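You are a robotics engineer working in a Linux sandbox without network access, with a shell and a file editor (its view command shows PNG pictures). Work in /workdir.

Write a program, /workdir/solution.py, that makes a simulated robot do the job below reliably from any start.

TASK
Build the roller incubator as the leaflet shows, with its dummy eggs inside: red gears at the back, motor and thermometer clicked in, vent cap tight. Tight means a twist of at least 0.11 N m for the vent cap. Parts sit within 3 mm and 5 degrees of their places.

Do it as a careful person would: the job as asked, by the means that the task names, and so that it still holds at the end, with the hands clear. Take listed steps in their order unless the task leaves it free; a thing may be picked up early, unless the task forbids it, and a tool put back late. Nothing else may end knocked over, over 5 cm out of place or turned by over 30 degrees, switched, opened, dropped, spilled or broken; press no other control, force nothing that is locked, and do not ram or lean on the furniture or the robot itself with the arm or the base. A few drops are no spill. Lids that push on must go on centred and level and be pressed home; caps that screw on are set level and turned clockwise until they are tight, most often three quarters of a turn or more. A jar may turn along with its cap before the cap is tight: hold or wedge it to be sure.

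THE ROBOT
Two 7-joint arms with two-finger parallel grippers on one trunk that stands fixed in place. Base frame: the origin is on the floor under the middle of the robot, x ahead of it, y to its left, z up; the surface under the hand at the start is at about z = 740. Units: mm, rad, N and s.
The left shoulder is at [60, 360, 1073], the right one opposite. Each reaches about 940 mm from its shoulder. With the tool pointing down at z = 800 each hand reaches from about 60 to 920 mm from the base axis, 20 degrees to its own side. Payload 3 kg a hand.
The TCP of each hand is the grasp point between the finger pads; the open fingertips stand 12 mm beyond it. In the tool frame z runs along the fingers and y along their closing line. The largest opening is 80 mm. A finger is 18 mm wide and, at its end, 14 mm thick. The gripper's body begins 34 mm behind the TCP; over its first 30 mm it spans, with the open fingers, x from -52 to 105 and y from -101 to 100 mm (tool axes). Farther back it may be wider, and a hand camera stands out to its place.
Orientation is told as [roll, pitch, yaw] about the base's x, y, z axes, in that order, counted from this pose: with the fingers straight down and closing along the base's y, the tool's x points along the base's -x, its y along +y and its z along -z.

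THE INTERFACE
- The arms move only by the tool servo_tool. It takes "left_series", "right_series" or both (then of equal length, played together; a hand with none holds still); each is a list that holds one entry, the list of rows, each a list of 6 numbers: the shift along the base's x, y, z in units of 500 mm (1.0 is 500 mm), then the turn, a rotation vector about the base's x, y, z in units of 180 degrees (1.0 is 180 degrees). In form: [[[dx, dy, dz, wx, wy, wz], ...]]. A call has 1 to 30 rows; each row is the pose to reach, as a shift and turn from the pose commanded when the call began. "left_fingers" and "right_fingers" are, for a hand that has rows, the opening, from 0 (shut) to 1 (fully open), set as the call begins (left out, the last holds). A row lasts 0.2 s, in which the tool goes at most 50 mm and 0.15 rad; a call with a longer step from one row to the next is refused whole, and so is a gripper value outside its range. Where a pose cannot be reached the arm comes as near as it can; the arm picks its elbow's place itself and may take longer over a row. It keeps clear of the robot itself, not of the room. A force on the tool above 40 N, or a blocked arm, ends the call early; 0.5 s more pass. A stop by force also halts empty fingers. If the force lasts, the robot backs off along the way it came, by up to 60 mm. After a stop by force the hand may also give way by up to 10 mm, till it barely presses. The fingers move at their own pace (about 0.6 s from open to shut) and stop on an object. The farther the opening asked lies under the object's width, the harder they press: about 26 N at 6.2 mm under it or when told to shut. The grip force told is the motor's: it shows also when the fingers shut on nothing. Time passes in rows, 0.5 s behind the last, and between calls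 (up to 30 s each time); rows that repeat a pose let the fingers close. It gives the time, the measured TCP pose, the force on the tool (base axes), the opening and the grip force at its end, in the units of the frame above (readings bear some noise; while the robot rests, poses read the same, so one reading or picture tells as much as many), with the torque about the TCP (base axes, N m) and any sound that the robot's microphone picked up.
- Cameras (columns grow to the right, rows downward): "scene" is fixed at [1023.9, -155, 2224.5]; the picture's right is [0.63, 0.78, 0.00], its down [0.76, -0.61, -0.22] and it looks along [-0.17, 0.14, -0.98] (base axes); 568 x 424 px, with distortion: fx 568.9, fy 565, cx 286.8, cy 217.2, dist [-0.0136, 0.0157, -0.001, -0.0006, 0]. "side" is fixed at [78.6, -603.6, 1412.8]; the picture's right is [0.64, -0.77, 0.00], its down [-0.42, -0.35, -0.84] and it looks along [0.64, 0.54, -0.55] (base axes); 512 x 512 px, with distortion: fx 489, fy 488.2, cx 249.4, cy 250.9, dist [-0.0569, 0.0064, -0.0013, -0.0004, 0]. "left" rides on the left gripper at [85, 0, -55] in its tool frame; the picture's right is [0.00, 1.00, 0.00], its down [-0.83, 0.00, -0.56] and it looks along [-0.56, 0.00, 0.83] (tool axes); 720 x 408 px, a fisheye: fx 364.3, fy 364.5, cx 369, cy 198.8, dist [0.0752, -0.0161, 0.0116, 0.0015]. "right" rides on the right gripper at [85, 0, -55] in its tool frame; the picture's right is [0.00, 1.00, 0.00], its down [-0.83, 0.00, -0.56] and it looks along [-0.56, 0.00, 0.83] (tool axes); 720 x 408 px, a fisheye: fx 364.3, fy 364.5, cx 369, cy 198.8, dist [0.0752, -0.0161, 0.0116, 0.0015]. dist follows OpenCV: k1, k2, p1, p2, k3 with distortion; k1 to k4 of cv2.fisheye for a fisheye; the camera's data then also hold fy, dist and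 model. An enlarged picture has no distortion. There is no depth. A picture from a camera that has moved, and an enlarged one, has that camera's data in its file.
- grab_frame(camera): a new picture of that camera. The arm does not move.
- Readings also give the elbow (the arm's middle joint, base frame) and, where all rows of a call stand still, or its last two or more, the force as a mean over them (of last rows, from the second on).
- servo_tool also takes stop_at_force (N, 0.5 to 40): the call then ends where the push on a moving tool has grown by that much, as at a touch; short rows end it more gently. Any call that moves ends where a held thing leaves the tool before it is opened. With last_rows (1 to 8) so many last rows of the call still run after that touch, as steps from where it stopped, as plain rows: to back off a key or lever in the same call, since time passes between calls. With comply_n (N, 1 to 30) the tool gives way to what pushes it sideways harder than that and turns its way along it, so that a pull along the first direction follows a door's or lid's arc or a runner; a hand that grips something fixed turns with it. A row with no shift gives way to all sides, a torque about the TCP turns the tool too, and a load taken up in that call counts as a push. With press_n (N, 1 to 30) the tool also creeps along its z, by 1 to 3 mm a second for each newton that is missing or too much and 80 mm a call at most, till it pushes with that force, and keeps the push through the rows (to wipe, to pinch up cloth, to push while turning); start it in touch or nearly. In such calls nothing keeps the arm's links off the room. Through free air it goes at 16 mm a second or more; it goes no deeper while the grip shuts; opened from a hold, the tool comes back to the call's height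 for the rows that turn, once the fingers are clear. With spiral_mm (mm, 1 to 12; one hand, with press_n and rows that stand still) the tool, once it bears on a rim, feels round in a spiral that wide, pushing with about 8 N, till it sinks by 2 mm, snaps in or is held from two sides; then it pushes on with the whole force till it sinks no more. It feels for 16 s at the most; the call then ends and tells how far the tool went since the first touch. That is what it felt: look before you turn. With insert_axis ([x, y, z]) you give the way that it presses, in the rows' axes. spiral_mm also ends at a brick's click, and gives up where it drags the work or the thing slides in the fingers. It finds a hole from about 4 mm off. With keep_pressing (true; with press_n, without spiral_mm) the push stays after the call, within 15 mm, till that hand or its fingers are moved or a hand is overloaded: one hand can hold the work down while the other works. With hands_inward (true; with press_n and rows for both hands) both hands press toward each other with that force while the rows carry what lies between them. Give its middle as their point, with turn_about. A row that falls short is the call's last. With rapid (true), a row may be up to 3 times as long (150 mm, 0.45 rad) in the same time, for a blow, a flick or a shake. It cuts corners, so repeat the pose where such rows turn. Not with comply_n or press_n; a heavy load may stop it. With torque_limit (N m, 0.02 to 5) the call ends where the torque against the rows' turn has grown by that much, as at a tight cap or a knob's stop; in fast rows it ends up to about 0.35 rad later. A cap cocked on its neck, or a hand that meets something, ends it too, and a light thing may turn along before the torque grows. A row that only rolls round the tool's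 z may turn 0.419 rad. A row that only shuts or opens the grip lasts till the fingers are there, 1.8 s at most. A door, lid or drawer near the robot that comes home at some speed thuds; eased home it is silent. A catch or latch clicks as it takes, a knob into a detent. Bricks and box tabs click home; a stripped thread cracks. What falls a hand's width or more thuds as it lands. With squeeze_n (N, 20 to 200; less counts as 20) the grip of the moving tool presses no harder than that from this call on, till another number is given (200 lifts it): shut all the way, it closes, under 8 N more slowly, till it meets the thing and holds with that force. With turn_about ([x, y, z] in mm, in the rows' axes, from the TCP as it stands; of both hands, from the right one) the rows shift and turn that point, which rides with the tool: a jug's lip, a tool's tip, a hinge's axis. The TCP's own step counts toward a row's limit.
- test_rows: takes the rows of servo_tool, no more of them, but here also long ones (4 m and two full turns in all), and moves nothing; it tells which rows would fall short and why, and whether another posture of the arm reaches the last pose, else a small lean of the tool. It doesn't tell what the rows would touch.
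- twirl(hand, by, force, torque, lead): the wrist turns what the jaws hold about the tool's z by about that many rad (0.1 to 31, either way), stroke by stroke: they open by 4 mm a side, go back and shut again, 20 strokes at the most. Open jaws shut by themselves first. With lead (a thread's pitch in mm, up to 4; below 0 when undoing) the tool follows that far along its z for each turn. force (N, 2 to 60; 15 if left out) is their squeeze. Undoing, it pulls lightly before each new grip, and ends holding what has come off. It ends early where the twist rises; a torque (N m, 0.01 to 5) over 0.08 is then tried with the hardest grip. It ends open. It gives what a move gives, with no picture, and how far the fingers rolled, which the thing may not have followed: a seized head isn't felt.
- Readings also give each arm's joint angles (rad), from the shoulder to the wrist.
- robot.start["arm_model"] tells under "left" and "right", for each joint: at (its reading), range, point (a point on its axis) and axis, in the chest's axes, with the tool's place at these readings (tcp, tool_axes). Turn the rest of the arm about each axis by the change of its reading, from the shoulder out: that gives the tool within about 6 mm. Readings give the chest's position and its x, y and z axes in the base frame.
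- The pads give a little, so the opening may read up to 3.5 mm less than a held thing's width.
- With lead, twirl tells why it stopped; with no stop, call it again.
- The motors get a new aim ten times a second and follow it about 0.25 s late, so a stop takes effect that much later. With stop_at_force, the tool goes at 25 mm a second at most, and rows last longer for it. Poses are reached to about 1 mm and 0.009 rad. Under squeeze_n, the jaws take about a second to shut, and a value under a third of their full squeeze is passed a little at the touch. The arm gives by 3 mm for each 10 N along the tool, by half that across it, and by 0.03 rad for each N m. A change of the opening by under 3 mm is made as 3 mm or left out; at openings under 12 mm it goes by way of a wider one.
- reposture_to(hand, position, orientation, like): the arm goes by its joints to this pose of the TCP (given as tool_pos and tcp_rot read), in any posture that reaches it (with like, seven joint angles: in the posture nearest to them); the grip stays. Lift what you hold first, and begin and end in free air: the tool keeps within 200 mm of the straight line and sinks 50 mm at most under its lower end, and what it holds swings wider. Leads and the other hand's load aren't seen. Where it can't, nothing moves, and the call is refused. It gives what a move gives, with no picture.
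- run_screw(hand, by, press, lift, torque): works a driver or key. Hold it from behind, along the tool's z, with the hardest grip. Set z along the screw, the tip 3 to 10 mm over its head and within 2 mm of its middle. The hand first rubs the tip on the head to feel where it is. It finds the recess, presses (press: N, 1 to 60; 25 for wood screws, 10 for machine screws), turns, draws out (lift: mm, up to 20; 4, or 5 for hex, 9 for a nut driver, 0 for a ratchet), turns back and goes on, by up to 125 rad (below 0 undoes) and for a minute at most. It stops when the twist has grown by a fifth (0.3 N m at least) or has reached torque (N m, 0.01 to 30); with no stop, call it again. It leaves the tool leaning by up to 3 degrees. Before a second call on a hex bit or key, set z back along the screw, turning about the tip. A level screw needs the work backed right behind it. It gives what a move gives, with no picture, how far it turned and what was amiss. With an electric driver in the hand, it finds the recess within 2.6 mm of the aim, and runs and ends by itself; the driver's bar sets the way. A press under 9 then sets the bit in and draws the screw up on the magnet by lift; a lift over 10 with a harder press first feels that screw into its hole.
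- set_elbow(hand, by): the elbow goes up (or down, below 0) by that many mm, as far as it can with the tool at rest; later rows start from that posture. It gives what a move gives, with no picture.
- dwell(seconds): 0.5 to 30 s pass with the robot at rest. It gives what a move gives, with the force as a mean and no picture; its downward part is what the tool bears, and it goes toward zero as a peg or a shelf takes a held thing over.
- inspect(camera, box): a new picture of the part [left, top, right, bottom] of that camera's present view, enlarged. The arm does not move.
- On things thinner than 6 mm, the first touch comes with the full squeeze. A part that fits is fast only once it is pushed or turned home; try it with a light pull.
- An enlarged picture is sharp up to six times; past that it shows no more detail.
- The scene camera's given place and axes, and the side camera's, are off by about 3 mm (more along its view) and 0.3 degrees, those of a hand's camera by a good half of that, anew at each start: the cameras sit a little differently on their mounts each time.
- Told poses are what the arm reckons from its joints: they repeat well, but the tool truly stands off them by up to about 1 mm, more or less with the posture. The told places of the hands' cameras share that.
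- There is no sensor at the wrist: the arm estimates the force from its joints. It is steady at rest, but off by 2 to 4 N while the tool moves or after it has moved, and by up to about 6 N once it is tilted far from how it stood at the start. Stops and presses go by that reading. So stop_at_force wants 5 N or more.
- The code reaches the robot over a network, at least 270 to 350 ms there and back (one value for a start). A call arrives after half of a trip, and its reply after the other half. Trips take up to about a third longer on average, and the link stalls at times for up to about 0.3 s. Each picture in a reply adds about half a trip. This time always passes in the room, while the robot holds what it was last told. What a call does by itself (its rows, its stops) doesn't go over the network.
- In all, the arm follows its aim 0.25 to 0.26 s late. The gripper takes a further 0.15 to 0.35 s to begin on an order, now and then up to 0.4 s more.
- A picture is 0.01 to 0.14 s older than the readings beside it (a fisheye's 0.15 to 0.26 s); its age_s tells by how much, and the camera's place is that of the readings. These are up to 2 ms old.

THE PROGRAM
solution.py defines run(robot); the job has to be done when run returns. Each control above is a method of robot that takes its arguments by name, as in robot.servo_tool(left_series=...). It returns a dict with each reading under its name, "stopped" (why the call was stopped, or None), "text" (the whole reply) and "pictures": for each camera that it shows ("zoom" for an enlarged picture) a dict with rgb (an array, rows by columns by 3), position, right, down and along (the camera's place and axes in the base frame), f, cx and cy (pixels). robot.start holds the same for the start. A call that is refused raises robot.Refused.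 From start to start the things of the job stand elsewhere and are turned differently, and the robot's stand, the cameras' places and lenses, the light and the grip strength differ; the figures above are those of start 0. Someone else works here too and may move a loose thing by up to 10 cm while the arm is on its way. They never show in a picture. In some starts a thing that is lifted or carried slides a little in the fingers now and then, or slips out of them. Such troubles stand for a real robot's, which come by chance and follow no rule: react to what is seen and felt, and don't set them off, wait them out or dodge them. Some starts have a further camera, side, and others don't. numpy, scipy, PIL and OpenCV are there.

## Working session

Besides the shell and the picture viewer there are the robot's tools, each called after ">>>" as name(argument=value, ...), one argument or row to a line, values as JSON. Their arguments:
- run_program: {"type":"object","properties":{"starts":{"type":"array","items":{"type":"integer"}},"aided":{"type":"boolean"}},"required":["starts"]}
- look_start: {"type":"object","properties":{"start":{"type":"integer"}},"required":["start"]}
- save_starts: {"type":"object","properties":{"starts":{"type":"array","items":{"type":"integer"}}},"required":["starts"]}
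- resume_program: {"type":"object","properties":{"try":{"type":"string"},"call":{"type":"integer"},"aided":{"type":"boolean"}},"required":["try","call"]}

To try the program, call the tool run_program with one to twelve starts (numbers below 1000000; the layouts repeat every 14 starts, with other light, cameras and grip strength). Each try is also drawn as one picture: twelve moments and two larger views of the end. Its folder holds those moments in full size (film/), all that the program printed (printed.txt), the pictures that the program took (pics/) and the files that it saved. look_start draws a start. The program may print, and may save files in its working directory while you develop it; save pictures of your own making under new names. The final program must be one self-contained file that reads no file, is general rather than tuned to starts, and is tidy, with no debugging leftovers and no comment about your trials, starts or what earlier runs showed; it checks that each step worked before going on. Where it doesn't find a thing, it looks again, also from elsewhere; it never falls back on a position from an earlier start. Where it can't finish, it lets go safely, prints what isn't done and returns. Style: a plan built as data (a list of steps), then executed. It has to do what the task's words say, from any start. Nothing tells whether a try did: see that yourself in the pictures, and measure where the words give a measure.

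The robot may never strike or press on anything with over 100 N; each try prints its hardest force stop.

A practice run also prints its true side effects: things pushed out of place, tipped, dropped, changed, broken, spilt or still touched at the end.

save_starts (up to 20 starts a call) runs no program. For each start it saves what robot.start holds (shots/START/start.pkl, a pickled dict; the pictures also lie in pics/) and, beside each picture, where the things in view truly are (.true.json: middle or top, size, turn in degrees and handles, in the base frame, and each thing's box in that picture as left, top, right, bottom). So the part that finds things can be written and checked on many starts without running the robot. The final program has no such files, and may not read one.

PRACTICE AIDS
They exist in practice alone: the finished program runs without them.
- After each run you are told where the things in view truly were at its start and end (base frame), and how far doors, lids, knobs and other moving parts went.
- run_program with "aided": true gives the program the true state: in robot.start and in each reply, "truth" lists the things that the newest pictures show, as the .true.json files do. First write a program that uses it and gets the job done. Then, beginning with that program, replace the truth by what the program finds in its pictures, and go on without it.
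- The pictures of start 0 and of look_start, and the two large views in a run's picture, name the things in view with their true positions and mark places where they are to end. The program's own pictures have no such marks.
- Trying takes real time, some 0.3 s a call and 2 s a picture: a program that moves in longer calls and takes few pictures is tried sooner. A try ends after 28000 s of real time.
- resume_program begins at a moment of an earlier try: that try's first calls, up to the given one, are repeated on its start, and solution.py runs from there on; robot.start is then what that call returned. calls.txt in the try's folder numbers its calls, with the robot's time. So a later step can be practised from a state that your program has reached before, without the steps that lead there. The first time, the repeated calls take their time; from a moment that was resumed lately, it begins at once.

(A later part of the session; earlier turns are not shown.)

>>> run_program(
  starts=[0,2,3,4,5,6,7,8,9,10,11,12],
  aided=true,
)

```text
start 0: the program ran to its end; ended at 24 s after 12 calls; force stops 0; side effects: none; picture: runs/014_start0/film.png
truly, at the start (base frame, mm): water pan middle [612.0, 380.0, 750.0], turned -91.0 degrees; wick pot middle [613.0, -357.0, 763.0], turned 40.0 degrees; egg roller middle [825.0, -163.0, 764.0], turned -85.0 degrees; egg roller middle [828.0, -207.0, 764.0], turned -85.0 degrees; egg roller middle [832.0, -252.0, 764.0], turned -85.0 degrees; egg roller middle [835.0, -294.0, 764.0], turned -85.0 degrees; keeper bar middle [618.0, 40.0, 746.0], turned -81.0 degrees; keeper bar middle [621.0, -165.0, 746.0], turned -98.0 degrees; dummy egg middle [692.0, -206.0, 765.0], turned -87.0 degrees; dummy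 egg middle [695.0, -266.0, 765.0], turned -87.0 degrees; dummy egg middle [699.0, -326.0, 765.0], turned -87.0 degrees; incubator cover middle [859.0, 351.0, 797.0], turned -86.0 degrees; turning motor middle [884.0, -411.0, 757.0], turned -173.0 degrees; vent cap middle [654.0, 238.0, 747.0], turned -164.0 degrees; stem thermometer middle [711.0, 378.0, 762.0], turned 144.0 degrees; thermometer stand middle [685.0, 358.0, 756.0], turned -99.0 degrees
truly, at the end (base frame, mm): water pan middle [612.0, 380.0, 750.0], turned -91.0 degrees; wick pot middle [613.0, -357.0, 763.0], turned 40.0 degrees; egg roller middle [825.0, -163.0, 764.0], turned -85.0 degrees; egg roller middle [828.0, -207.0, 764.0], turned -85.0 degrees; egg roller middle [832.0, -252.0, 764.0], turned -85.0 degrees; egg roller middle [835.0, -294.0, 764.0], turned -85.0 degrees; keeper bar middle [618.0, 40.0, 746.0], turned -81.0 degrees; keeper bar middle [621.0, -165.0, 746.0], turned -98.0 degrees; dummy egg middle [692.0, -206.0, 765.0], turned -87.0 degrees; dummy egg middle [695.0, -266.0, 765.0], turned -87.0 degrees; dummy egg middle [699.0, -326.0, 765.0], turned -87.0 degrees; incubator cover middle [859.0, 351.0, 797.0], turned -86.0 degrees; turning motor middle [884.0, -411.0, 757.0], turned -173.0 degrees; vent cap middle [654.0, 238.0, 747.0], turned -164.0 degrees; stem thermometer middle [711.0, 378.0, 762.0], turned 144.0 degrees; thermometer stand middle [685.0, 358.0, 756.0], turned -99.0 degrees

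FAILED -2 12 Trouble("the right arm can't change its posture: it found no way there; nothing moved")

start 2: the program ran to its end; ended at 24 s after 12 calls; force stops 0; side effects: none; picture: runs/014_start2/film.png
truly, at the start (base frame, mm): water pan middle [661.0, 509.0, 750.0], turned -172.0 degrees; wick pot middle [557.0, -79.0, 763.0], turned 43.0 degrees; egg roller middle [833.0, -155.0, 764.0], turned -77.0 degrees; egg roller middle [843.0, -198.0, 764.0], turned -77.0 degrees; egg roller middle [854.0, -242.0, 764.0], turned -77.0 degrees; egg roller middle [864.0, -284.0, 764.0], turned -77.0 degrees; keeper bar middle [620.0, 149.0, 746.0], turned -102.0 degrees; keeper bar middle [624.0, -34.0, 746.0], turned -98.0 degrees; dummy egg middle [695.0, -129.0, 765.0], turned -85.0 degrees; dummy egg middle [700.0, -189.0, 765.0], turned -85.0 degrees; dummy egg middle [705.0, -249.0, 765.0], turned -85.0 degrees; incubator cover middle [884.0, 418.0, 797.0], turned -20.0 degrees; turning motor middle [919.0, -384.0, 757.0], turned 150.0 degrees; vent cap middle [765.0, 251.0, 747.0], turned 177.0 degrees; stem thermometer middle [564.0, 337.0, 760.0], turned 168.0 degrees; egg cradle middle [700.0, -189.0, 745.0], turned -85.0 degrees
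truly, at the end (base frame, mm): water pan middle [661.0, 509.0, 750.0], turned -172.0 degrees; wick pot middle [557.0, -79.0, 763.0], turned 43.0 degrees; egg roller middle [833.0, -155.0, 764.0], turned -77.0 degrees; egg roller middle [843.0, -198.0, 764.0], turned -77.0 degrees; egg roller middle [854.0, -242.0, 764.0], turned -77.0 degrees; egg roller middle [864.0, -284.0, 764.0], turned -77.0 degrees; keeper bar middle [620.0, 149.0, 746.0], turned -102.0 degrees; keeper bar middle [624.0, -34.0, 746.0], turned -98.0 degrees; dummy egg middle [695.0, -129.0, 765.0], turned -85.0 degrees; dummy egg middle [700.0, -189.0, 765.0], turned -85.0 degrees; dummy egg middle [705.0, -249.0, 765.0], turned -85.0 degrees; incubator cover middle [884.0, 418.0, 797.0], turned -20.0 degrees; turning motor middle [919.0, -384.0, 757.0], turned 150.0 degrees; vent cap middle [765.0, 251.0, 747.0], turned 177.0 degrees; stem thermometer middle [564.0, 337.0, 760.0], turned 168.0 degrees; thermometer stand middle [683.0, 322.0, 756.0], turned -90.0 degrees

FAILED -2 12 Trouble("the right arm can't change its posture: it found no way there; nothing moved")

start 3: the program ran to its end; ended at 902 s after 436 calls; force stops 0; side effects: none; picture: runs/014_start3/film.png
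truly, at the start (base frame, mm): water pan middle [737.0, 455.0, 750.0], turned -175.0 degrees; wick pot middle [755.0, -357.0, 763.0], turned -107.0 degrees; egg roller middle [832.0, -129.0, 764.0], turned -93.0 degrees; egg roller middle [830.0, -173.0, 764.0], turned -93.0 degrees; egg roller middle [828.0, -218.0, 764.0], turned -93.0 degrees; egg roller middle [827.0, -261.0, 764.0], turned -93.0 degrees; keeper bar middle [615.0, 186.0, 746.0], turned 92.0 degrees; keeper bar middle [620.0, -215.0, 746.0], turned -97.0 degrees; dummy egg middle [696.0, -134.0, 765.0], turned -87.0 degrees; dummy egg middle [700.0, -194.0, 765.0], turned -87.0 degrees; dummy egg middle [703.0, -254.0, 765.0], turned -87.0 degrees; incubator cover middle [950.0, 484.0, 797.0], turned 178.0 degrees; turning motor middle [943.0, -373.0, 757.0], turned 43.0 degrees; vent cap middle [751.0, 319.0, 747.0], turned -22.0 degrees; stem thermometer middle [626.0, 335.0, 760.0], turned -88.0 degrees; thermometer stand middle [683.0, 372.0, 756.0], turned -90.0 degrees
truly, at the end (base frame, mm): water pan middle [756.0, 122.0, 790.0], turned 90.0 degrees; wick pot middle [718.0, 4.0, 803.0], turned -112.0 degrees; egg roller middle [764.0, 100.0, 818.0], turned -90.0 degrees; egg roller middle [764.0, 54.0, 818.0], turned -90.0 degrees; egg roller middle [764.0, 188.0, 818.0], turned 90.0 degrees; egg roller middle [764.0, 142.0, 818.0], turned -90.0 degrees; keeper bar middle [832.0, 121.0, 831.0], turned 90.0 degrees; keeper bar middle [695.0, 122.0, 831.0], turned -90.0 degrees; dummy egg middle [788.0, 121.0, 840.0], turned -89.0 degrees; dummy egg middle [733.0, 165.0, 839.0], turned -90.0 degrees; dummy egg middle [734.0, 77.0, 839.0], turned -91.0 degrees; incubator cover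 middle [764.0, 95.0, 837.0], turned -90.0 degrees; turning motor middle [808.0, 3.0, 804.0], turned -90.0 degrees; vent cap middle [773.0, 196.0, 884.0], turned -4.0 degrees; stem thermometer middle [764.0, 3.0, 871.0], turned 11.0 degrees; thermometer stand middle [683.0, 372.0, 756.0], turned -90.0 degrees
Trying again, as the fingers met something on their way to the incubator cover.
ALL DONE 436 901 1009

start 4: the program ran to its end; ended at 31 s after 12 calls; force stops 0; side effects: none; picture: runs/014_start4/film.png
truly, at the start (base frame, mm): water pan middle [646.0, 497.0, 750.0], turned 54.0 degrees; wick pot middle [579.0, -205.0, 763.0], turned 64.0 degrees; egg roller middle [843.0, -163.0, 764.0], turned -86.0 degrees; egg roller middle [846.0, -207.0, 764.0], turned -86.0 degrees; egg roller middle [849.0, -252.0, 764.0], turned -86.0 degrees; egg roller middle [852.0, -295.0, 764.0], turned -86.0 degrees; keeper bar middle [652.0, 80.0, 746.0], turned 91.0 degrees; keeper bar middle [602.0, 53.0, 746.0], turned -95.0 degrees; dummy egg middle [659.0, -201.0, 765.0], turned -74.0 degrees; dummy egg middle [676.0, -259.0, 765.0], turned -74.0 degrees; dummy egg middle [692.0, -316.0, 765.0], turned -74.0 degrees; incubator cover middle [827.0, 371.0, 797.0], turned -95.0 degrees; turning motor middle [770.0, -447.0, 757.0], turned -136.0 degrees; vent cap middle [629.0, 220.0, 747.0], turned 161.0 degrees; stem thermometer middle [673.0, 362.0, 760.0], turned -110.0 degrees; egg cradle middle [676.0, -259.0, 745.0], turned -74.0 degrees
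truly, at the end (base frame, mm): water pan middle [646.0, 497.0, 750.0], turned 54.0 degrees; wick pot middle [579.0, -205.0, 763.0], turned 64.0 degrees; egg roller middle [843.0, -163.0, 764.0], turned -86.0 degrees; egg roller middle [846.0, -207.0, 764.0], turned -86.0 degrees; egg roller middle [849.0, -252.0, 764.0], turned -86.0 degrees; egg roller middle [852.0, -295.0, 764.0], turned -86.0 degrees; keeper bar middle [652.0, 80.0, 746.0], turned 91.0 degrees; keeper bar middle [602.0, 53.0, 746.0], turned -95.0 degrees; dummy egg middle [659.0, -201.0, 765.0], turned -74.0 degrees; dummy egg middle [676.0, -259.0, 765.0], turned -74.0 degrees; dummy egg middle [692.0, -316.0, 765.0], turned -74.0 degrees; incubator cover middle [827.0, 371.0, 797.0], turned -95.0 degrees; turning motor middle [770.0, -447.0, 757.0], turned -136.0 degrees; vent cap middle [629.0, 220.0, 747.0], turned 161.0 degrees; stem thermometer middle [673.0, 362.0, 760.0], turned -110.0 degrees; thermometer stand middle [683.0, 322.0, 756.0], turned -90.0 degrees

FAILED -2 12 Trouble("the right arm can't change its posture: it found no way there; nothing moved")

start 5: the program ran to its end; ended at 887 s after 392 calls; force stops 0; side effects: none; picture: runs/014_start5/film.png
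truly, at the start (base frame, mm): water pan middle [762.0, 543.0, 750.0], turned -99.0 degrees; wick pot middle [664.0, -393.0, 763.0], turned 16.0 degrees; egg roller middle [829.0, -166.0, 764.0], turned -84.0 degrees; egg roller middle [833.0, -210.0, 764.0], turned -84.0 degrees; egg roller middle [838.0, -255.0, 764.0], turned -84.0 degrees; egg roller middle [842.0, -297.0, 764.0], turned -84.0 degrees; keeper bar middle [609.0, 222.0, 746.0], turned 91.0 degrees; keeper bar middle [586.0, 30.0, 746.0], turned 114.0 degrees; dummy egg middle [703.0, -170.0, 765.0], turned -90.0 degrees; dummy egg middle [703.0, -230.0, 765.0], turned -90.0 degrees; dummy egg middle [703.0, -290.0, 765.0], turned -90.0 degrees; incubator cover middle [964.0, 448.0, 797.0], turned 138.0 degrees; turning motor middle [781.0, -450.0, 757.0], turned -5.0 degrees; vent cap middle [676.0, 228.0, 747.0], turned 173.0 degrees; stem thermometer middle [786.0, 270.0, 760.0], turned 33.0 degrees; thermometer stand middle [683.0, 322.0, 756.0], turned -90.0 degrees
truly, at the end (base frame, mm): water pan middle [754.0, 71.0, 790.0], turned -90.0 degrees; wick pot middle [718.0, -46.0, 803.0], turned 11.0 degrees; egg roller middle [763.0, 93.0, 818.0], turned -90.0 degrees; egg roller middle [764.0, 4.0, 818.0], turned -90.0 degrees; egg roller middle [764.0, 138.0, 818.0], turned 90.0 degrees; egg roller middle [764.0, 50.0, 818.0], turned -90.0 degrees; keeper bar middle [831.0, 71.0, 831.0], turned 90.0 degrees; keeper bar middle [696.0, 71.0, 831.0], turned 90.0 degrees; dummy egg middle [733.0, 27.0, 839.0], turned -90.0 degrees; dummy egg middle [732.0, 115.0, 839.0], turned -91.0 degrees; dummy egg middle [789.0, 71.0, 840.0], turned 90.0 degrees; incubator cover middle [763.0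, 45.0, 837.0], turned -90.0 degrees; turning motor middle [808.0, -47.0, 804.0], turned -90.0 degrees; vent cap middle [763.0, 137.0, 878.0], turned -155.0 degrees; stem thermometer middle [763.0, -47.0, 871.0], turned -116.0 degrees; thermometer stand middle [683.0, 322.0, 756.0], turned -90.0 degrees

ALL DONE 392 887 994

start 6: the program ran to its end; ended at 32 s after 12 calls; force stops 0; side effects: none; picture: runs/014_start6/film.png
truly, at the start (base frame, mm): water pan middle [629.0, 450.0, 750.0], turned -11.0 degrees; wick pot middle [680.0, -405.0, 763.0], turned -42.0 degrees; egg roller middle [837.0, -185.0, 764.0], turned -94.0 degrees; egg roller middle [834.0, -228.0, 764.0], turned -94.0 degrees; egg roller middle [831.0, -274.0, 764.0], turned -94.0 degrees; egg roller middle [828.0, -316.0, 764.0], turned -94.0 degrees; keeper bar middle [893.0, 177.0, 746.0], turned -59.0 degrees; keeper bar middle [620.0, -231.0, 746.0], turned 75.0 degrees; dummy egg middle [698.0, -205.0, 765.0], turned -92.0 degrees; dummy egg middle [696.0, -265.0, 765.0], turned -92.0 degrees; dummy egg middle [693.0, -325.0, 765.0], turned -92.0 degrees; incubator cover middle [933.0, 382.0, 797.0], turned -177.0 degrees; turning motor middle [771.0, -426.0, 757.0], turned 151.0 degrees; vent cap middle [678.0, 214.0, 747.0], turned 169.0 degrees; stem thermometer middle [722.0, 339.0, 760.0], turned -152.0 degrees; thermometer stand middle [683.0, 322.0, 756.0], turned -90.0 degrees
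truly, at the end (base frame, mm): water pan middle [629.0, 450.0, 750.0], turned -11.0 degrees; wick pot middle [680.0, -405.0, 763.0], turned -42.0 degrees; egg roller middle [837.0, -185.0, 764.0], turned -94.0 degrees; egg roller middle [834.0, -228.0, 764.0], turned -94.0 degrees; egg roller middle [831.0, -274.0, 764.0], turned -94.0 degrees; egg roller middle [828.0, -316.0, 764.0], turned -94.0 degrees; keeper bar middle [893.0, 177.0, 746.0], turned -59.0 degrees; keeper bar middle [620.0, -231.0, 746.0], turned 75.0 degrees; dummy egg middle [698.0, -205.0, 765.0], turned -92.0 degrees; dummy egg middle [696.0, -265.0, 765.0], turned -92.0 degrees; dummy egg middle [693.0, -325.0, 765.0], turned -92.0 degrees; incubator cover middle [933.0, 382.0, 797.0], turned -177.0 degrees; turning motor middle [771.0, -426.0, 757.0], turned 151.0 degrees; vent cap middle [678.0, 214.0, 747.0], turned 169.0 degrees; stem thermometer middle [722.0, 339.0, 760.0], turned -152.0 degrees; thermometer stand middle [683.0, 322.0, 756.0], turned -90.0 degrees

FAILED -2 12 Trouble("the right arm can't change its posture: it found no way there; nothing moved")

start 7: the program ran to its end; ended at 766 s after 378 calls; force stops 0; side effects: none; picture: runs/014_start7/film.png
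truly, at the start (base frame, mm): water pan middle [695.0, 492.0, 750.0], turned -59.0 degrees; wick pot middle [645.0, -301.0, 763.0], turned -157.0 degrees; egg roller middle [847.0, -139.0, 764.0], turned -95.0 degrees; egg roller middle [843.0, -183.0, 764.0], turned -95.0 degrees; egg roller middle [839.0, -228.0, 764.0], turned -95.0 degrees; egg roller middle [835.0, -271.0, 764.0], turned -95.0 degrees; keeper bar middle [597.0, 371.0, 746.0], turned -91.0 degrees; keeper bar middle [607.0, -148.0, 746.0], turned -111.0 degrees; dummy egg middle [701.0, -99.0, 765.0], turned -94.0 degrees; dummy egg middle [697.0, -159.0, 765.0], turned -94.0 degrees; dummy egg middle [692.0, -218.0, 765.0], turned -94.0 degrees; incubator cover middle [930.0, 507.0, 797.0], turned 22.0 degrees; turning motor middle [662.0, -382.0, 757.0], turned -135.0 degrees; vent cap middle [614.0, 128.0, 747.0], turned 20.0 degrees; stem thermometer middle [766.0, 348.0, 760.0], turned 89.0 degrees; egg cradle middle [697.0, -159.0, 745.0], turned -94.0 degrees
truly, at the end (base frame, mm): water pan middle [755.0, 121.0, 790.0], turned -90.0 degrees; wick pot middle [718.0, 3.0, 803.0], turned -163.0 degrees; egg roller middle [763.0, 100.0, 818.0], turned -90.0 degrees; egg roller middle [763.0, 54.0, 818.0], turned -90.0 degrees; egg roller middle [763.0, 188.0, 818.0], turned 90.0 degrees; egg roller middle [762.0, 142.0, 818.0], turned -90.0 degrees; keeper bar middle [830.0, 121.0, 831.0], turned -90.0 degrees; keeper bar middle [695.0, 121.0, 831.0], turned -90.0 degrees; dummy egg middle [733.0, 77.0, 839.0], turned -90.0 degrees; dummy egg middle [788.0, 121.0, 840.0], turned -90.0 degrees; dummy egg middle [734.0, 165.0, 839.0], turned 89.0 degrees; incubator cover middle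 [931.0, 506.0, 797.0], turned 23.0 degrees; turning motor middle [808.0, 3.0, 804.0], turned -90.0 degrees; vent cap middle [614.0, 128.0, 747.0], turned 20.0 degrees; stem thermometer middle [766.0, 348.0, 760.0], turned 89.0 degrees; thermometer stand middle [683.0, 372.0, 756.0], turned -90.0 degrees
Trying again, as the fingers met something on their way to the incubator cover.
Trying again, as the incubator cover won't go in.
Trying again, as the fingers met something on their way to the incubator cover.
FAILED 12 378 Trouble("the left arm can't change its posture: it found no way there; nothing moved")

start 8: the program ran to its end; ended at 747 s after 303 calls; force stops 0; side effects: none; picture: runs/014_start8/film.png
truly, at the start (base frame, mm): water pan middle [709.0, 533.0, 750.0], turned 180.0 degrees; wick pot middle [733.0, -329.0, 763.0], turned 43.0 degrees; egg roller middle [849.0, -89.0, 764.0], turned -99.0 degrees; egg roller middle [843.0, -133.0, 764.0], turned -99.0 degrees; egg roller middle [836.0, -178.0, 764.0], turned -99.0 degrees; egg roller middle [830.0, -220.0, 764.0], turned -99.0 degrees; keeper bar middle [596.0, 195.0, 746.0], turned -83.0 degrees; keeper bar middle [637.0, 82.0, 746.0], turned 91.0 degrees; dummy egg middle [663.0, -91.0, 765.0], turned -87.0 degrees; dummy egg middle [667.0, -151.0, 765.0], turned -87.0 degrees; dummy egg middle [670.0, -211.0, 765.0], turned -87.0 degrees; incubator cover middle [915.0, 536.0, 797.0], turned -1.0 degrees; turning motor middle [860.0, -358.0, 757.0], turned 132.0 degrees; vent cap middle [740.0, 331.0, 747.0], turned -55.0 degrees; stem thermometer middle [635.0, 373.0, 760.0], turned -40.0 degrees; thermometer stand middle [683.0, 422.0, 756.0], turned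 -90.0 degrees
truly, at the end (base frame, mm): water pan middle [755.0, 172.0, 790.0], turned 90.0 degrees; wick pot middle [719.0, 53.0, 803.0], turned 97.0 degrees; egg roller middle [849.0, -89.0, 764.0], turned -99.0 degrees; egg roller middle [843.0, -133.0, 764.0], turned -99.0 degrees; egg roller middle [836.0, -178.0, 764.0], turned -99.0 degrees; egg roller middle [830.0, -220.0, 764.0], turned -99.0 degrees; keeper bar middle [596.0, 195.0, 746.0], turned -83.0 degrees; keeper bar middle [638.0, 42.0, 746.0], turned 91.0 degrees; dummy egg middle [663.0, -91.0, 765.0], turned -87.0 degrees; dummy egg middle [667.0, -151.0, 765.0], turned -87.0 degrees; dummy egg middle [670.0, -211.0, 765.0], turned -87.0 degrees; incubator cover middle [915.0, 536.0, 797.0], turned -1.0 degrees; turning motor middle [604.0, -166.0, 757.0], turned 78.0 degrees; vent cap middle [740.0, 331.0, 747.0], turned -55.0 degrees; stem thermometer middle [635.0, 373.0, 760.0], turned -40.0 degrees; egg cradle middle [667.0, -151.0, 745.0], turned -87.0 degrees
otor.
Trying again, as the fingers missed the turning motor.
Trying again, as the fingers missed the turning motor.
Trying again, as the fingers missed the turning motor.
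Trying again, as the fingers missed the turning motor.
Trying again, as the fingers missed the turning motor.
Trying again, as the fingers missed the turning motor.
Trying again, as the fingers missed the turning motor.
Trying again, as the fingers missed the turning motor.
Trying again, as the fingers missed the turning motor.
FAILED 2 303 Trouble('the turning motor did not get to its place')

start 9: the program ran to its end; ended at 1662 s after 979 calls; force stops 0; side effects: none; picture: runs/014_start9/film.png
truly, at the start (base frame, mm): water pan middle [666.0, 369.0, 750.0], turned 67.0 degrees; wick pot middle [702.0, -491.0, 763.0], turned 100.0 degrees; egg roller middle [834.0, -228.0, 764.0], turned -74.0 degrees; egg roller middle [846.0, -270.0, 764.0], turned -74.0 degrees; egg roller middle [858.0, -314.0, 764.0], turned -74.0 degrees; egg roller middle [869.0, -355.0, 764.0], turned -74.0 degrees; keeper bar middle [588.0, 60.0, 746.0], turned 79.0 degrees; keeper bar middle [646.0, -229.0, 746.0], turned -88.0 degrees; dummy egg middle [703.0, -220.0, 765.0], turned -90.0 degrees; dummy egg middle [703.0, -280.0, 765.0], turned -90.0 degrees; dummy egg middle [703.0, -340.0, 765.0], turned -90.0 degrees; incubator cover middle [836.0, 384.0, 797.0], turned -91.0 degrees; turning motor middle [854.0, -473.0, 757.0], turned 158.0 degrees; vent cap middle [585.0, 238.0, 747.0], turned 72.0 degrees; stem thermometer middle [736.0, 250.0, 760.0], turned -27.0 degrees; thermometer stand middle [682.0, 253.0, 756.0], turned -88.0 degrees
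truly, at the end (base frame, mm): water pan middle [754.0, 21.0, 790.0], turned 90.0 degrees; wick pot middle [718.0, -97.0, 803.0], turned 109.0 degrees; egg roller middle [763.0, -1.0, 818.0], turned -90.0 degrees; egg roller middle [764.0, -46.0, 818.0], turned -90.0 degrees; egg roller middle [763.0, 88.0, 818.0], turned 90.0 degrees; egg roller middle [764.0, 43.0, 818.0], turned -90.0 degrees; keeper bar middle [831.0, 22.0, 831.0], turned 90.0 degrees; keeper bar middle [696.0, 22.0, 831.0], turned -90.0 degrees; dummy egg middle [733.0, -23.0, 839.0], turned -91.0 degrees; dummy egg middle [788.0, 21.0, 840.0], turned -91.0 degrees; dummy egg middle [733.0, 65.0, 839.0], turned -91.0 degrees; incubator cover middle [764.0, -15.0, 842.0], turned -90.0 degrees; turning motor middle [808.0, -97.0, 804.0], turned -90.0 degrees; vent cap middle [585.0, 238.0, 747.0], turned 72.0 degrees; stem thermometer middle [652.0, 390.0, 756.0], turned -21.0 degrees; thermometer stand middle [682.0, 253.0, 756.0], turned -88.0 degrees
ain, as the stem thermometer won't go in.
Trying again, as the stem thermometer won't go in.
Trying again, as the stem thermometer won't go in.
Trying again, as the stem thermometer won't go in.
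Trying again, as the stem thermometer won't go in.
Trying again, as the stem thermometer won't go in.
Trying again, as the stem thermometer won't go in.
Trying again, as the stem thermometer won't go in.
Trying again, as the stem thermometer won't go in.
Trying again, as the stem thermometer won't go in.
FAILED 13 979 Trouble('the stem thermometer did not get to its place')

start 10: the program ran to its end; ended at 24 s after 12 calls; force stops 0; side effects: none; picture: runs/014_start10/film.png
truly, at the start (base frame, mm): water pan middle [646.0, 499.0, 750.0], turned 138.0 degrees; wick pot middle [723.0, -485.0, 763.0], turned -45.0 degrees; egg roller middle [859.0, -155.0, 764.0], turned -103.0 degrees; egg roller middle [849.0, -198.0, 764.0], turned -103.0 degrees; egg roller middle [839.0, -242.0, 764.0], turned -103.0 degrees; egg roller middle [829.0, -284.0, 764.0], turned -103.0 degrees; keeper bar middle [617.0, 157.0, 746.0], turned -104.0 degrees; keeper bar middle [636.0, -66.0, 746.0], turned 126.0 degrees; dummy egg middle [667.0, -184.0, 765.0], turned -85.0 degrees; dummy egg middle [673.0, -244.0, 765.0], turned -85.0 degrees; dummy egg middle [679.0, -303.0, 765.0], turned -85.0 degrees; incubator cover middle [835.0, 379.0, 797.0], turned -82.0 degrees; turning motor middle [854.0, -387.0, 757.0], turned 132.0 degrees; vent cap middle [605.0, 277.0, 747.0], turned -122.0 degrees; stem thermometer middle [580.0, 356.0, 760.0], turned 171.0 degrees; egg cradle middle [673.0, -244.0, 745.0], turned -85.0 degrees
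truly, at the end (base frame, mm): water pan middle [646.0, 499.0, 750.0], turned 138.0 degrees; wick pot middle [723.0, -485.0, 763.0], turned -45.0 degrees; egg roller middle [859.0, -155.0, 764.0], turned -103.0 degrees; egg roller middle [849.0, -198.0, 764.0], turned -103.0 degrees; egg roller middle [839.0, -242.0, 764.0], turned -103.0 degrees; egg roller middle [829.0, -284.0, 764.0], turned -103.0 degrees; keeper bar middle [617.0, 157.0, 746.0], turned -104.0 degrees; keeper bar middle [636.0, -66.0, 746.0], turned 126.0 degrees; dummy egg middle [667.0, -184.0, 765.0], turned -85.0 degrees; dummy egg middle [673.0, -244.0, 765.0], turned -85.0 degrees; dummy egg middle [679.0, -303.0, 765.0], turned -85.0 degrees; incubator cover middle [835.0, 379.0, 797.0], turned -82.0 degrees; turning motor middle [854.0, -387.0, 757.0], turned 132.0 degrees; vent cap middle [605.0, 277.0, 747.0], turned -122.0 degrees; stem thermometer middle [580.0, 356.0, 760.0], turned 171.0 degrees; thermometer stand middle [683.0, 322.0, 756.0], turned -90.0 degrees

FAILED -2 12 Trouble("the right arm can't change its posture: it found no way there; nothing moved")

start 11: the program ran to its end; ended at 996 s after 443 calls; force stops 0; side effects: none; picture: runs/014_start11/film.png
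truly, at the start (base frame, mm): water pan middle [649.0, 465.0, 750.0], turned 47.0 degrees; wick pot middle [917.0, -483.0, 763.0], turned -52.0 degrees; egg roller middle [836.0, -222.0, 764.0], turned -89.0 degrees; egg roller middle [837.0, -266.0, 764.0], turned -89.0 degrees; egg roller middle [838.0, -311.0, 764.0], turned -89.0 degrees; egg roller middle [839.0, -354.0, 764.0], turned -89.0 degrees; keeper bar middle [623.0, 32.0, 746.0], turned -107.0 degrees; keeper bar middle [577.0, -212.0, 746.0], turned 86.0 degrees; dummy egg middle [684.0, -219.0, 765.0], turned -105.0 degrees; dummy egg middle [668.0, -277.0, 765.0], turned -105.0 degrees; dummy egg middle [653.0, -335.0, 765.0], turned -105.0 degrees; incubator cover middle [834.0, 301.0, 797.0], turned -92.0 degrees; turning motor middle [807.0, -468.0, 757.0], turned -7.0 degrees; vent cap middle [690.0, 157.0, 747.0], turned 66.0 degrees; stem thermometer middle [579.0, 303.0, 760.0], turned 178.0 degrees; thermometer stand middle [683.0, 272.0, 756.0], turned -90.0 degrees
truly, at the end (base frame, mm): water pan middle [756.0, 22.0, 790.0], turned -90.0 degrees; wick pot middle [719.0, -97.0, 803.0], turned 63.0 degrees; egg roller middle [764.0, 0.0, 818.0], turned -90.0 degrees; egg roller middle [764.0, -46.0, 818.0], turned -90.0 degrees; egg roller middle [763.0, 88.0, 818.0], turned 90.0 degrees; egg roller middle [764.0, 43.0, 818.0], turned -90.0 degrees; keeper bar middle [696.0, 20.0, 831.0], turned 90.0 degrees; keeper bar middle [831.0, 21.0, 831.0], turned 91.0 degrees; dummy egg middle [733.0, -23.0, 839.0], turned -91.0 degrees; dummy egg middle [734.0, 65.0, 839.0], turned -90.0 degrees; dummy egg middle [788.0, 21.0, 840.0], turned 88.0 degrees; incubator cover middle [763.0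, -5.0, 837.0], turned -90.0 degrees; turning motor middle [808.0, -97.0, 804.0], turned -90.0 degrees; vent cap middle [763.0, 87.0, 878.0], turned 126.0 degrees; stem thermometer middle [764.0, -97.0, 871.0], turned 95.0 degrees; egg cradle middle [668.0, -277.0, 745.0], turned -105.0 degrees

ALL DONE 443 995 1115

start 12: the program ran to its end; ended at 34 s after 12 calls; force stops 0; side effects: none; picture: runs/014_start12/film.png
truly, at the start (base frame, mm): water pan middle [672.0, 513.0, 750.0], turned 38.0 degrees; wick pot middle [708.0, -460.0, 763.0], turned 63.0 degrees; egg roller middle [839.0, -169.0, 764.0], turned -83.0 degrees; egg roller middle [844.0, -212.0, 764.0], turned -83.0 degrees; egg roller middle [850.0, -257.0, 764.0], turned -83.0 degrees; egg roller middle [855.0, -300.0, 764.0], turned -83.0 degrees; keeper bar middle [614.0, 82.0, 746.0], turned -98.0 degrees; keeper bar middle [642.0, -105.0, 746.0], turned 89.0 degrees; dummy egg middle [712.0, -189.0, 765.0], turned -90.0 degrees; dummy egg middle [712.0, -249.0, 765.0], turned -90.0 degrees; dummy egg middle [712.0, -309.0, 765.0], turned -90.0 degrees; incubator cover middle [860.0, 375.0, 797.0], turned -91.0 degrees; turning motor middle [825.0, -509.0, 757.0], turned -152.0 degrees; vent cap middle [657.0, 204.0, 747.0], turned -70.0 degrees; stem thermometer middle [613.0, 419.0, 760.0], turned 78.0 degrees; thermometer stand middle [683.0, 322.0, 756.0], turned -90.0 degrees
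truly, at the end (base frame, mm): water pan middle [672.0, 513.0, 750.0], turned 38.0 degrees; wick pot middle [708.0, -460.0, 763.0], turned 63.0 degrees; egg roller middle [839.0, -169.0, 764.0], turned -83.0 degrees; egg roller middle [844.0, -212.0, 764.0], turned -83.0 degrees; egg roller middle [850.0, -257.0, 764.0], turned -83.0 degrees; egg roller middle [855.0, -300.0, 764.0], turned -83.0 degrees; keeper bar middle [614.0, 82.0, 746.0], turned -98.0 degrees; keeper bar middle [642.0, -105.0, 746.0], turned 89.0 degrees; dummy egg middle [712.0, -189.0, 765.0], turned -90.0 degrees; dummy egg middle [712.0, -249.0, 765.0], turned -90.0 degrees; dummy egg middle [712.0, -309.0, 765.0], turned -90.0 degrees; incubator cover middle [860.0, 375.0, 797.0], turned -91.0 degrees; turning motor middle [825.0, -509.0, 757.0], turned -152.0 degrees; vent cap middle [657.0, 204.0, 747.0], turned -70.0 degrees; stem thermometer middle [613.0, 419.0, 760.0], turned 78.0 degrees; thermometer stand middle [683.0, 322.0, 756.0], turned -90.0 degrees

FAILED -2 12 Trouble("the right arm can't change its posture: it found no way there; nothing moved")
```

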